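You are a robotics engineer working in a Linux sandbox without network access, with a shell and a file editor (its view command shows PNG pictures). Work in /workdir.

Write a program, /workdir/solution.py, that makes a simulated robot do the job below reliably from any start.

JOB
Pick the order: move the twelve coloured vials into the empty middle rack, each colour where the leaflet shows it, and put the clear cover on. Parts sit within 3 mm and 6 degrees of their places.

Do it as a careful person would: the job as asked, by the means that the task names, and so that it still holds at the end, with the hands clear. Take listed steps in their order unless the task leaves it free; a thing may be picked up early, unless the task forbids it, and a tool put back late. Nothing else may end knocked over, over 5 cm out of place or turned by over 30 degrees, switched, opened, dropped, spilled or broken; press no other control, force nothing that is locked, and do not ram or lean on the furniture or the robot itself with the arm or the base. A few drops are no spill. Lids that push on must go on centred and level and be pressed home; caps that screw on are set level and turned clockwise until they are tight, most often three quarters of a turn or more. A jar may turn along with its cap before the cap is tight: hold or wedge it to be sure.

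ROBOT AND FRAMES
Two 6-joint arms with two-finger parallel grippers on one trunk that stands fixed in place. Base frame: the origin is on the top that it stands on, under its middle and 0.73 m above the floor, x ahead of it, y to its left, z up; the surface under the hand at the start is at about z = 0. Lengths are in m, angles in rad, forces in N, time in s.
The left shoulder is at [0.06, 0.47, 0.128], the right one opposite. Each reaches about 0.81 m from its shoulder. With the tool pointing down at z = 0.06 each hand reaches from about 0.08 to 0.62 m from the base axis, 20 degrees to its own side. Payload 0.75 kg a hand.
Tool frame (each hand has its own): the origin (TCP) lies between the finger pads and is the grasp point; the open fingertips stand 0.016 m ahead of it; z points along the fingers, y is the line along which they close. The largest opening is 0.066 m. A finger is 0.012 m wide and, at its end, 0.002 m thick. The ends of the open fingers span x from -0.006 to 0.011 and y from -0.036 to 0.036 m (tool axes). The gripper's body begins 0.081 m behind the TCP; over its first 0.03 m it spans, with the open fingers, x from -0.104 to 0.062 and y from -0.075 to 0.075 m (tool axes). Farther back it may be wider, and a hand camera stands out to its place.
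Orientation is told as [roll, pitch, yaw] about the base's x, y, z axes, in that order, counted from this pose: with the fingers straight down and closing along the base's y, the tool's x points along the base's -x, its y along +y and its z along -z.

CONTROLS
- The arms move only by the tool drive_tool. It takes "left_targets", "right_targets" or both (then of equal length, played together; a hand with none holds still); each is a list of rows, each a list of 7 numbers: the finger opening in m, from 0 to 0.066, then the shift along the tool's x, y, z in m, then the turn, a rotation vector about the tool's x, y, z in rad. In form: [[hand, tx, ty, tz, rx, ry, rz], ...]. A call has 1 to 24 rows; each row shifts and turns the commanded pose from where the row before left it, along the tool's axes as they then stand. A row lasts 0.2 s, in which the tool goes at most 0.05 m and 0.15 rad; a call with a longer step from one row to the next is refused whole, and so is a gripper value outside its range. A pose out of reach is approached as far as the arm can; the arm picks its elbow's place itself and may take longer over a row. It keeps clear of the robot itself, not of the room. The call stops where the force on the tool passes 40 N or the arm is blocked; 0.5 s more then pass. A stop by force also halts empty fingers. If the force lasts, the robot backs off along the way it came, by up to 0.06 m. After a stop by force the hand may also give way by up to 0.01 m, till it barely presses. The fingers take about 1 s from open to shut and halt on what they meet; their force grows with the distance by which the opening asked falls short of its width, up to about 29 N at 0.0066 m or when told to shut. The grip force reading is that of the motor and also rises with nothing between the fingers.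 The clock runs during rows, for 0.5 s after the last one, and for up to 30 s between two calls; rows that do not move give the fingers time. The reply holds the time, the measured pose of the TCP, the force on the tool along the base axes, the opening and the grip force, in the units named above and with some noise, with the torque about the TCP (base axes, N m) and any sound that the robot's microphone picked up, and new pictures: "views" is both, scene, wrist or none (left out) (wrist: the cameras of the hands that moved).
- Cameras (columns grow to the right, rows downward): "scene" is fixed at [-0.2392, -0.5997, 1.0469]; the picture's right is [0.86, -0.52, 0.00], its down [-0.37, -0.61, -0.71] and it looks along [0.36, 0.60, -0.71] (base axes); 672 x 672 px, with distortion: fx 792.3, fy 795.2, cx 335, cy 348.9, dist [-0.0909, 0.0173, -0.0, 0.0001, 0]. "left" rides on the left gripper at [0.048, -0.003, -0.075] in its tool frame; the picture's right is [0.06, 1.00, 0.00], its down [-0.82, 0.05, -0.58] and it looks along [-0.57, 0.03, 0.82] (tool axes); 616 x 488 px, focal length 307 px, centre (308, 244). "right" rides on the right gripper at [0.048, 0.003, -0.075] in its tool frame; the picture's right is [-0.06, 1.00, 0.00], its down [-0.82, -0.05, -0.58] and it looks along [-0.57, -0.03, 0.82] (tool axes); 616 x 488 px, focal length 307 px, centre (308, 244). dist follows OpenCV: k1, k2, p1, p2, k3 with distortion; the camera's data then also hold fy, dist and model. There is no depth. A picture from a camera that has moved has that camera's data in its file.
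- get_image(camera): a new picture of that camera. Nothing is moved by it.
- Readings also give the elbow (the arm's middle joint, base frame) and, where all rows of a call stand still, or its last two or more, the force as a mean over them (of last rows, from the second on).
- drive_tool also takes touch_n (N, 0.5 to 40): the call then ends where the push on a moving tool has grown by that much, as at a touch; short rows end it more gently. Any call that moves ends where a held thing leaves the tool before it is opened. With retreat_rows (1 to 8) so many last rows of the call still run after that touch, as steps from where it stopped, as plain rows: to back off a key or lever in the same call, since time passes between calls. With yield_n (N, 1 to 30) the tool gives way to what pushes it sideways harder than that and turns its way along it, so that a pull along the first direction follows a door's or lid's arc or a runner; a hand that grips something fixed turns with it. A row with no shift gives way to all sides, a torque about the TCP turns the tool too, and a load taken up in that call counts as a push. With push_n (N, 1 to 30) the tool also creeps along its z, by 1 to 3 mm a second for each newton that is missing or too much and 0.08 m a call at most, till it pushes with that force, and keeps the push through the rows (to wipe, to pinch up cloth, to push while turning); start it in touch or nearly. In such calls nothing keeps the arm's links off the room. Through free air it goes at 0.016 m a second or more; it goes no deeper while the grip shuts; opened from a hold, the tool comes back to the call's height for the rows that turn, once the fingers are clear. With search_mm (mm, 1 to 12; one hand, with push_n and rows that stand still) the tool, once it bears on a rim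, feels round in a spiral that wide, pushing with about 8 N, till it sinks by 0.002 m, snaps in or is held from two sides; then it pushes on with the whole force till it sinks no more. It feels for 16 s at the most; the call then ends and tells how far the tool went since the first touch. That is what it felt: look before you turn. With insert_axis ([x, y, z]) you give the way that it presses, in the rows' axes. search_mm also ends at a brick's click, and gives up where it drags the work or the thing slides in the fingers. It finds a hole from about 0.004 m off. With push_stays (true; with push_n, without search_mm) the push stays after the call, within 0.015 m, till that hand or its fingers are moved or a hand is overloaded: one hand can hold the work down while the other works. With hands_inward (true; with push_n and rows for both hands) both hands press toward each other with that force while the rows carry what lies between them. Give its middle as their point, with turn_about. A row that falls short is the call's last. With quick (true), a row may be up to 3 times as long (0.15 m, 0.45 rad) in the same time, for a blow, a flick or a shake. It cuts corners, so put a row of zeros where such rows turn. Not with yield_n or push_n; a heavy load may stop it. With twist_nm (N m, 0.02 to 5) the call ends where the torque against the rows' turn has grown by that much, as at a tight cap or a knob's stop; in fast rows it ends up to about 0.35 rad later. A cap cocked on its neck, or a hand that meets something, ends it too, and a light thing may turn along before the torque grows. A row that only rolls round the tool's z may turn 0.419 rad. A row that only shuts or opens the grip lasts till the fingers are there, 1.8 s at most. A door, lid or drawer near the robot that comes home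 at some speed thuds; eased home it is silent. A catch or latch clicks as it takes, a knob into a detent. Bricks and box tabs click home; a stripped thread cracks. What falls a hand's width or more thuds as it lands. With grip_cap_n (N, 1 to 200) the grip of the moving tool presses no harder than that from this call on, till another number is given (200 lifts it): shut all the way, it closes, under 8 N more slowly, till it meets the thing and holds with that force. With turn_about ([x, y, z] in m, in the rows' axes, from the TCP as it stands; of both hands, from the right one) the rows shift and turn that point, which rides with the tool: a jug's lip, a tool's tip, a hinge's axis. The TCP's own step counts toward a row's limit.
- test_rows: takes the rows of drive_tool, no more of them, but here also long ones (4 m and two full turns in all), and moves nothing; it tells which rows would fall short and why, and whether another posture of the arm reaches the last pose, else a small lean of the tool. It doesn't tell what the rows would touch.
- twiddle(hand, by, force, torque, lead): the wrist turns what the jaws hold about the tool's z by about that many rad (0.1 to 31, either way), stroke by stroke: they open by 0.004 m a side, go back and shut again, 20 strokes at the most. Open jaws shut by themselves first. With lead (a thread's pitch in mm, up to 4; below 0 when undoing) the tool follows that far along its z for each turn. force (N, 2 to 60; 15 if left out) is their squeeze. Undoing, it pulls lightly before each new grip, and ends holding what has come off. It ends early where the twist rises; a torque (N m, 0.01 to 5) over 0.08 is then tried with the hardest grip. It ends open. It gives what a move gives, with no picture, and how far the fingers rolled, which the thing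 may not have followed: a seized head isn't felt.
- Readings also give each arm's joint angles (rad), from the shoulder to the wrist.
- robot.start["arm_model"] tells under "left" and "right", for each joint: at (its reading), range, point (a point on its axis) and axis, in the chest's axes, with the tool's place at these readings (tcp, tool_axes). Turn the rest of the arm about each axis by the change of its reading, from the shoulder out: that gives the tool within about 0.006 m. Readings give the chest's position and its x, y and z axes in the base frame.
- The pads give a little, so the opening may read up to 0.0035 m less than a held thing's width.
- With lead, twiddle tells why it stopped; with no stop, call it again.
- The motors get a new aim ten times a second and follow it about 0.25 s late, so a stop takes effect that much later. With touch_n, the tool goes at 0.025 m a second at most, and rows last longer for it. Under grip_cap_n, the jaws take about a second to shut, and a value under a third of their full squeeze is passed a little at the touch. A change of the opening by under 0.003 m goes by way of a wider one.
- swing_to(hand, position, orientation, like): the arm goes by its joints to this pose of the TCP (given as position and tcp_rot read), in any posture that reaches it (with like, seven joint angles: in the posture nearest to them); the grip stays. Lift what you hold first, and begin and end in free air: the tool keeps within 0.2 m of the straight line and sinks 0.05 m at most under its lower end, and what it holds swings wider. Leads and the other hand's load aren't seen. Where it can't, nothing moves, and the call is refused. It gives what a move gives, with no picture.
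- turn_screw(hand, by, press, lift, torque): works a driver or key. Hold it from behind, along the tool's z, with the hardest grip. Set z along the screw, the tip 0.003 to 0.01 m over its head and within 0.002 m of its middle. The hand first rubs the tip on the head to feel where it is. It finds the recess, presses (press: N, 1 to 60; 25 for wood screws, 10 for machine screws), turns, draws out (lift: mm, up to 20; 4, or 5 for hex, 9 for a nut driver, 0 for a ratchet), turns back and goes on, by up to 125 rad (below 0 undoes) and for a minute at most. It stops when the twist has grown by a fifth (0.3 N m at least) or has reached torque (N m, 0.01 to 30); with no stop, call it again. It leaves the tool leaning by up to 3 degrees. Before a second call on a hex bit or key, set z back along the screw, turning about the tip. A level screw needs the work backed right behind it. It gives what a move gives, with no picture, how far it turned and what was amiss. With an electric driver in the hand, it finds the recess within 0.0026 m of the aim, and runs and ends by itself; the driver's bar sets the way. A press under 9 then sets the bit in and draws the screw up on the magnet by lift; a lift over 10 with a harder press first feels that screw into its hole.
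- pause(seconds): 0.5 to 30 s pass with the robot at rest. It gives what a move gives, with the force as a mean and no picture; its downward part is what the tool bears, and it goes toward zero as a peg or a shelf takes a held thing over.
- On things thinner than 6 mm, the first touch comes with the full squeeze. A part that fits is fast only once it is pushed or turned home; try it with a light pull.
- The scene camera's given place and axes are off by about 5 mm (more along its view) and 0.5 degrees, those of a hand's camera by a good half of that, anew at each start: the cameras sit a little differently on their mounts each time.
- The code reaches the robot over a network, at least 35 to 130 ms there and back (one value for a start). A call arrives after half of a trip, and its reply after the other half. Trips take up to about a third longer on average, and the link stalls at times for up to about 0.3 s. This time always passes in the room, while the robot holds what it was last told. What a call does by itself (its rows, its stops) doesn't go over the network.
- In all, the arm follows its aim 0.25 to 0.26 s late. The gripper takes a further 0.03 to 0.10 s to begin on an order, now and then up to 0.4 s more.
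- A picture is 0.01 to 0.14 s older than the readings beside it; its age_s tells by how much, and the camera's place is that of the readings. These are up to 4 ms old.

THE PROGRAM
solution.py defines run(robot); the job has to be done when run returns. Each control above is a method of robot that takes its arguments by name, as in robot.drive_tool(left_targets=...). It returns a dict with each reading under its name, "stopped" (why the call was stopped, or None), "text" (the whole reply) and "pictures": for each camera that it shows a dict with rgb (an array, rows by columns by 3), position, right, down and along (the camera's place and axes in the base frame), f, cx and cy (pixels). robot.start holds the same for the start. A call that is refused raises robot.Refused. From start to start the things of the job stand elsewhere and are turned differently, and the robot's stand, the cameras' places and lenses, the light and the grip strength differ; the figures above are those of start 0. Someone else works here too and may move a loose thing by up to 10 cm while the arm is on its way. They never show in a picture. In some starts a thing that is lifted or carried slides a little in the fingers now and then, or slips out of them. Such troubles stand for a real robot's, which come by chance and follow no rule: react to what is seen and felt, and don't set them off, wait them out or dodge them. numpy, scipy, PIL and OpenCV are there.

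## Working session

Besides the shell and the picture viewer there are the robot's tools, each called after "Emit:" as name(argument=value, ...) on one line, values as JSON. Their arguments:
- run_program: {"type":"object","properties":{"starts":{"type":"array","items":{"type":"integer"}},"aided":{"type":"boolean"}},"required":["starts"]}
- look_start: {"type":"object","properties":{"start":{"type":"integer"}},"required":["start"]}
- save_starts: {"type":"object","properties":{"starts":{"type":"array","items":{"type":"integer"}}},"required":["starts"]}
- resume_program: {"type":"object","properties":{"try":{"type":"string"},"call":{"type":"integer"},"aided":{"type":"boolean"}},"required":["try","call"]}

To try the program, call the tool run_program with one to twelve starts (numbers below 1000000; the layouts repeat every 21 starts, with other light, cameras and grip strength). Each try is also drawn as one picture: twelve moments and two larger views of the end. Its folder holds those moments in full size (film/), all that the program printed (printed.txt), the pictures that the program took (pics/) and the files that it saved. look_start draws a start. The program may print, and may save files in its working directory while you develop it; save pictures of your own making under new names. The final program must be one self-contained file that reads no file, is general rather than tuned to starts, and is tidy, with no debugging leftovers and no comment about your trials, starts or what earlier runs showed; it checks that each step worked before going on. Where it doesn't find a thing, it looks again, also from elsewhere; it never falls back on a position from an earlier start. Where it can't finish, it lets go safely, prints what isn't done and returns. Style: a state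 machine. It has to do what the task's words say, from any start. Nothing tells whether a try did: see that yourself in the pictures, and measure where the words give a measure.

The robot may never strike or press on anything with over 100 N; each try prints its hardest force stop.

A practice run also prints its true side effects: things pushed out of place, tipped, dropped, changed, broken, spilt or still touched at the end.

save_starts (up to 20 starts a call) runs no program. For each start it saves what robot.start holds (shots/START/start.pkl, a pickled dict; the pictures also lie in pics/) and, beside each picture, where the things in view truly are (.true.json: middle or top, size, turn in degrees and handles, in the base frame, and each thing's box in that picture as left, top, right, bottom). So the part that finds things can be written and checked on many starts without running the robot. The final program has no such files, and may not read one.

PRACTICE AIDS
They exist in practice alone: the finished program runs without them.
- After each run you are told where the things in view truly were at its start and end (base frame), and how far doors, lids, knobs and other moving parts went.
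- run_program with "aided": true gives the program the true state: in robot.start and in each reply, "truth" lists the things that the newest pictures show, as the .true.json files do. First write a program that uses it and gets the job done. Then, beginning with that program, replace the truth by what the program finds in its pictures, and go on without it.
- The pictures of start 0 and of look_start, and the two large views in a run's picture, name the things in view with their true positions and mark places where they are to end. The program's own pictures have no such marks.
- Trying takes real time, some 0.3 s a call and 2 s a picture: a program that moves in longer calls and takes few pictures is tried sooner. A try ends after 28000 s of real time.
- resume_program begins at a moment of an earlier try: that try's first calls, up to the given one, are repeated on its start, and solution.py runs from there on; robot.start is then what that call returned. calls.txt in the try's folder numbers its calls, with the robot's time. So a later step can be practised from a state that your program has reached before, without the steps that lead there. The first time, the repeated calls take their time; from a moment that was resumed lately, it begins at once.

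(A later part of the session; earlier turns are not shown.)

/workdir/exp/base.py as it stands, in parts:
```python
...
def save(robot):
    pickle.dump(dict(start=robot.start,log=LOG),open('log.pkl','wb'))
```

```bash
cd /workdir && python3 -c "
from PIL import Image, ImageDraw
import glob,os
ds=sorted(glob.glob('runs/023_start*')+glob.glob('runs/024_start*'))
W,H=462,366
o=Image.new('RGB',(4*W,3*H))
for i,d in enumerate(ds):
    p=sorted(glob.glob(d+'/pics/*.png'))[-1]
    m=Image.open(p).convert('RGB').resize((W,H))
    ImageDraw.Draw(m).text((6,H-16),d[5:]+' '+os.path.basename(p),fill=(255,255,0))
    o.paste(m,((i%4)*W,(i//4)*H))
o.save('tmp/last12.png')
"
for d in runs/023_start* runs/024_start*; do cmp -s solution.py $d/solution.py && s=same || s=DIFF; echo "$d $s: $(cat $d/printed.txt | tr '\n' '|')"; done
echo; grep -nE "open\(|pickle|truth|imwrite|\.save\(|start [0-9]|trial|runs/|debug|TODO" solution.py; grep -n "print(" solution.py; grep -nE "^(import|from) " solution.py
```

```text
runs/023_start310 same: The order is picked and covered.|
runs/023_start311 same: The order is picked and covered.|
runs/023_start312 same: The order is picked and covered.|
runs/023_start313 same: The order is picked and covered.|
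runs/023_start315 same: The order is picked and covered.|
runs/023_start323 same: The order is picked and covered.|
runs/024_start317 same: The order is picked and covered.|
runs/024_start318 same: The order is picked and covered.|
runs/024_start319 same: The order is picked and covered.|
runs/024_start320 same: The order is picked and covered.|
runs/024_start321 same: The order is picked and covered.|
runs/024_start322 same: The order is picked and covered.|

1585:                print(f"{state.name}: {trouble}")
1593:            print("Not done:", f"wells {', '.join(names)} are not filled." if names else "the rack is not checked.")
1594:        print("The order is picked and covered." if self.covered else "Not done: the cover is not on.")
7:import itertools
8:from dataclasses import dataclass
9:from enum import Enum, auto
11:import cv2
12:import numpy as np
13:from scipy.optimize import linear_sum_assignment
14:from scipy.spatial.transform import Rotation
```

View /workdir/tmp/last12.png

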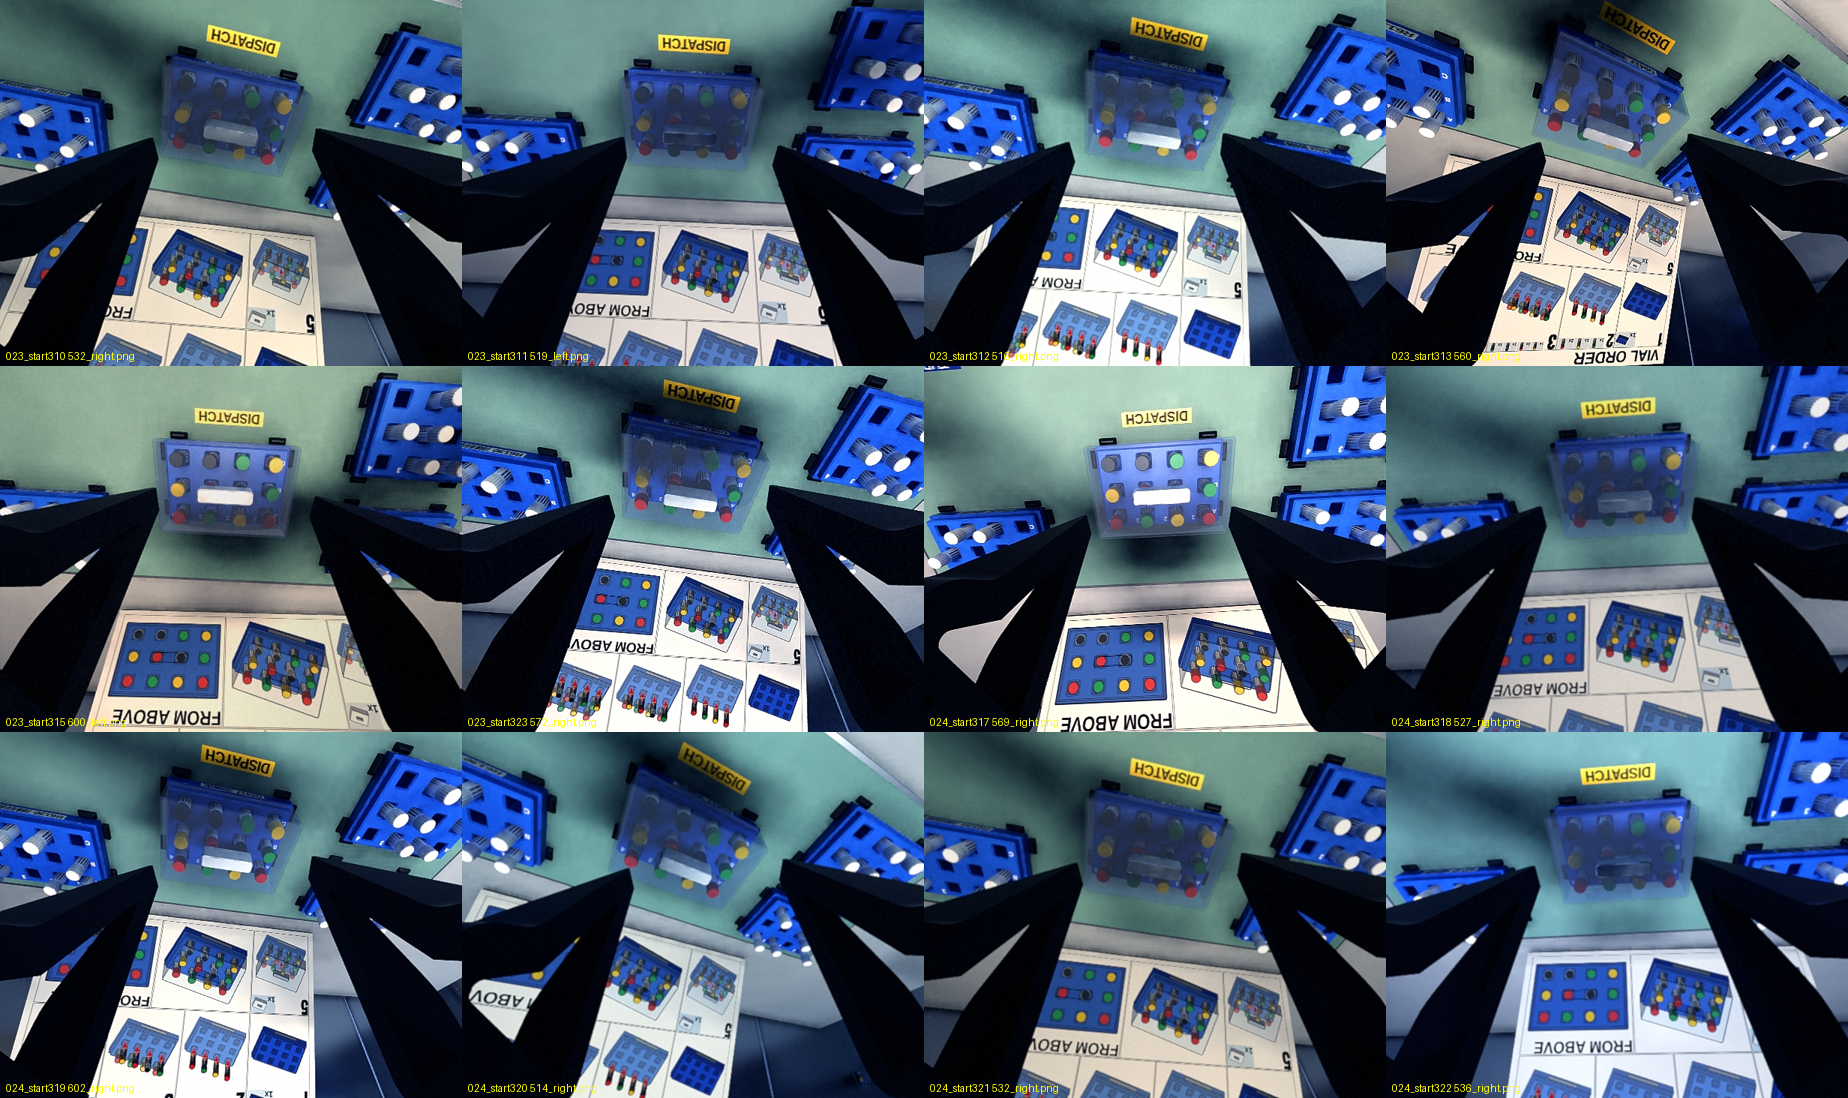

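View /workdir/runs/024_start319/film.png

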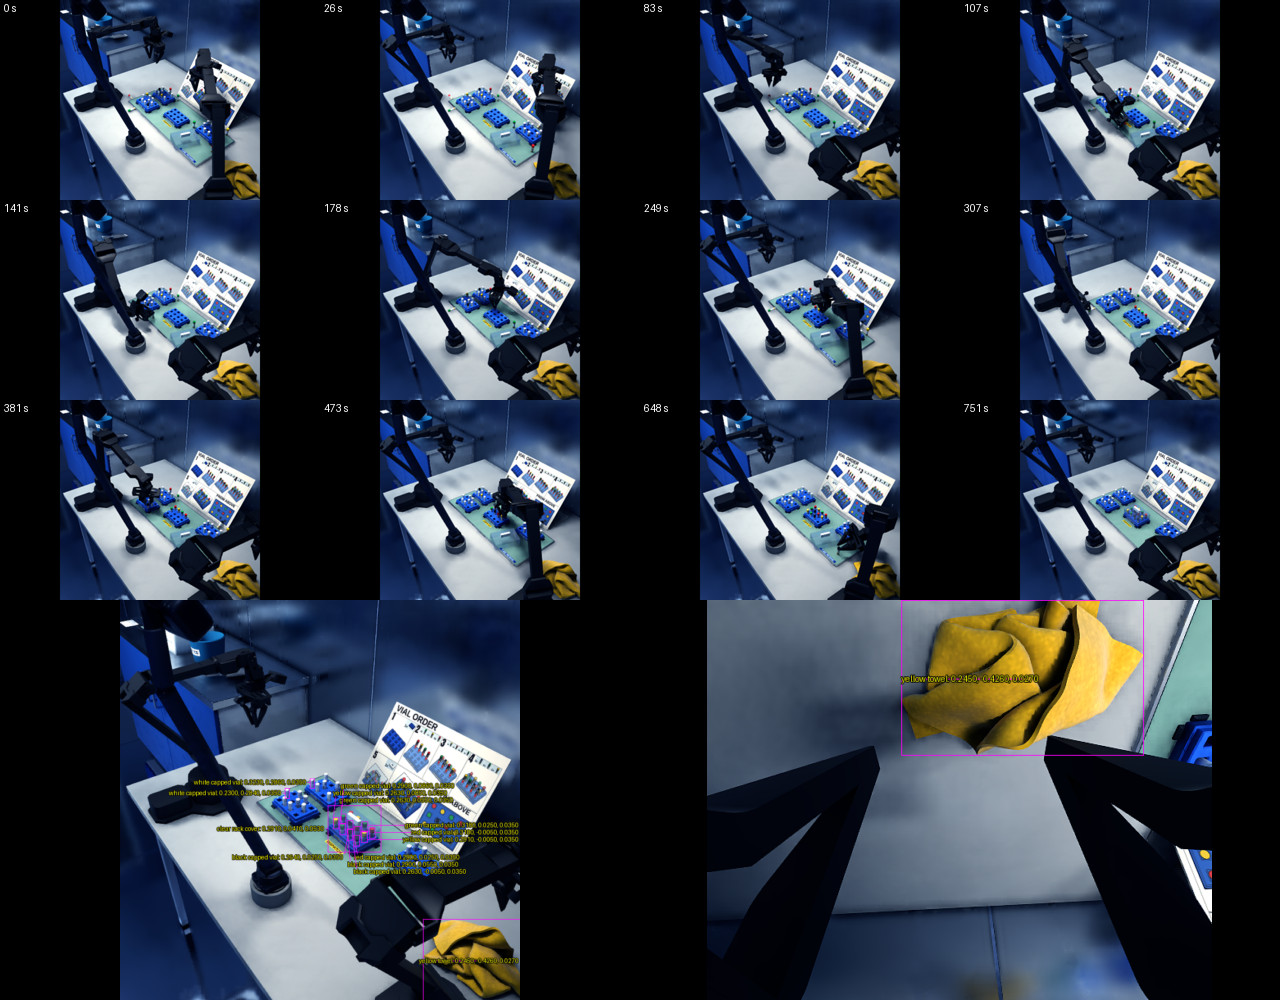

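```bash
cd /workdir && for d in runs/023_start* runs/024_start*; do echo "$d calls $(wc -l < $d/calls.txt) pics $(ls $d/pics/*.png | wc -l) end $(tail -1 $d/calls.txt)"; done; sed -n 1540,1600p solution.py; ls runs/023_start315/pics/*.png | xargs -n1 basename | sed 's/.png//' | tr '\n' ' '
```

```text
runs/023_start310 calls 487 pics 110 end 487 644.3 s drive_tool
runs/023_start311 calls 473 pics 110 end 473 617.6 s drive_tool
runs/023_start312 calls 471 pics 109 end 471 599.1 s drive_tool
runs/023_start313 calls 514 pics 114 end 514 663.7 s drive_tool
runs/023_start315 calls 551 pics 127 end 551 745.3 s drive_tool
runs/023_start323 calls 525 pics 114 end 525 685.0 s drive_tool
runs/024_start317 calls 522 pics 112 end 522 691.8 s drive_tool
runs/024_start318 calls 482 pics 104 end 482 603.4 s drive_tool
runs/024_start319 calls 555 pics 126 end 555 751.2 s drive_tool
runs/024_start320 calls 468 pics 104 end 468 611.6 s drive_tool
runs/024_start321 calls 486 pics 106 end 486 632.8 s drive_tool
runs/024_start322 calls 491 pics 111 end 491 649.0 s drive_tool
# How a load may have slid in the fingers: its turn about the line along which they close, its further doubt
# beyond its play, and how many more of its edges have to show so than if it had stayed.
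SLIDE = doubt([0.004, 0.0, 0.006], [0.0, 0.13, 0.0])
SLIDES = [(0.0, SLIDE, 3.5), (0.0, SLIDE + doubt(0.002, 0.06), 6.0)] + [
    (sign * pitch, SLIDE, 5.5 * (1 + pitch)) for pitch in (0.3, 0.6, 1.0) for sign in (1, -1)]


class State(Enum):
    FIND_BOARD = auto()
    SURVEY = auto()
    CHOOSE = auto()
    TAKE = auto()
    CARRY = auto()
    INSERT = auto()
    SET_DOWN = auto()
    CHECK_RACK = auto()
    CHOOSE_COVER = auto()
    SEEK_COVER = auto()
    PUT_COVER = auto()
    CHECK_COVER = auto()
    RECOVER = auto()
    FINISH = auto()
    DONE = auto()


class Job:
    def __init__(self, robot):
        self.robot, self.random = robot, np.random.default_rng(0)
        self.arms = [Arm(robot, "right"), Arm(robot, "left")]
        self.arm = self.arms[1]  # the arm at work; the other one is parked
        self.leaflet = self.order = self.cover = None
        self.cover_was = Pose(RACK_LEDGE * UP, np.eye(3))  # where to look for the cover when it is out of sight
        self.vials, self.towel, self.stocked = [], [], set(range(12, len(WELLS)))
        self.thing = self.origin = self.move = self.hold = self.planner = None  # what is being moved, and how
        self.surveys = self.troubles = self.tries = 0
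        self.trouble = None
        self.misses = 0  # surveys since a vial last went in
        self.filled = self.covered = False

    def run(self):
        state = State.FIND_BOARD
        while state is not State.DONE:
            try:
                state = getattr(self, state.name.lower())()
            except (Trouble, self.robot.Refused) as trouble:
                print(f"{state.name}: {trouble}")
                self.trouble, self.troubles = trouble, self.troubles + 1
                if state in (State.TAKE, State.INSERT, State.SET_DOWN, State.PUT_COVER) and not self.has_lost():
                    self.move.arm.failures.append(self.move.tool)
                state = (State.RECOVER if self.troubles < MOST_TROUBLES else
                         State.FINISH if self.troubles < MOST_TROUBLES + 3 else State.DONE)
        if not self.filled:
            names = [f"{'ABC'[well // 4]}{well % 4 + 1}" for well in self.open_wells()]
            print("Not done:", f"wells {', '.join(names)} are not filled." if names else "the rack is not checked.")
        print("The order is picked and covered." if self.covered else "Not done: the cover is not on.")

    # -- what is known ------------------------------------------------------------------------
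    def solids(self, without=()):
        """All that a hand has to keep away from, but for the thing that it is after."""
        solids = fixtures(self.arm.base) + self.towel + ([self.leaflet.solid()] if self.leaflet else UNSEEN)
        solids += [upright(WELLS[well], (CAP_RADIUS,) * 2, SEATED + CAP_LENGTH / 2, is_round=True)
000_left 000_right 000_scene 002_right 004_right 005_right 006_right 008_right 009_right 010_right 012_right 013_right 014_right 016_right 019_left 020_left 022_left 023_left 024_left 026_left 027_left 028_left 030_left 031_left 032_left 034_left 036_left 045_left 046_left 048_left 069_left 071_left 086_left 087_left 088_left 108_left 110_left 111_left 121_left 122_left 123_left 143_left 146_right 155_right 156_right 157_right 170_right 174_left 175_left 184_left 185_left 186_left 200_left 204_left 205_left 214_left 215_left 216_left 229_left 230_left 231_left 240_left 241_left 242_left 261_left 262_left 276_left 278_left 279_left 298_left 299_left 301_left 308_left 309_left 310_left 330_left 332_left 346_left 347_left 348_left 367_left 368_left 369_left 377_left 378_left 380_left 396_left 400_left 401_left 409_left 411_left 412_left 430_left 432_left 433_left 444_left 446_left 447_left 461_left 464_left 471_left 472_left 473_left 492_left 495_left 508_left 509_left 511_left 528_left 531_right 539_right 541_right 542_right 563_right 564_right 565_right 566_right 567_right 570_left 576_left 578_left 579_left 594_left 597_left 598_left 599_left 600_left 
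```

View /workdir/runs/023_start315/film.png

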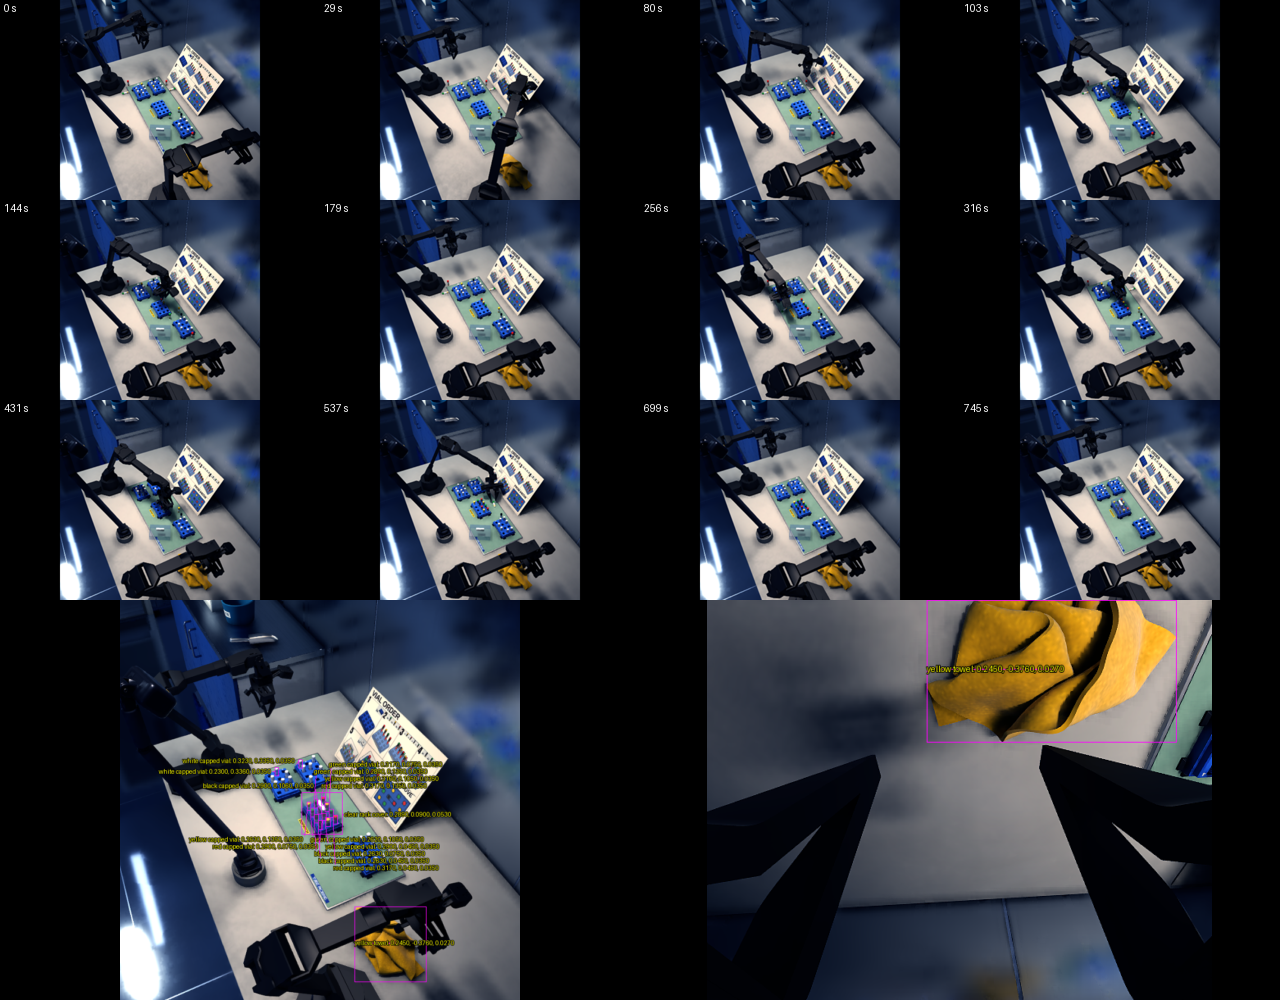

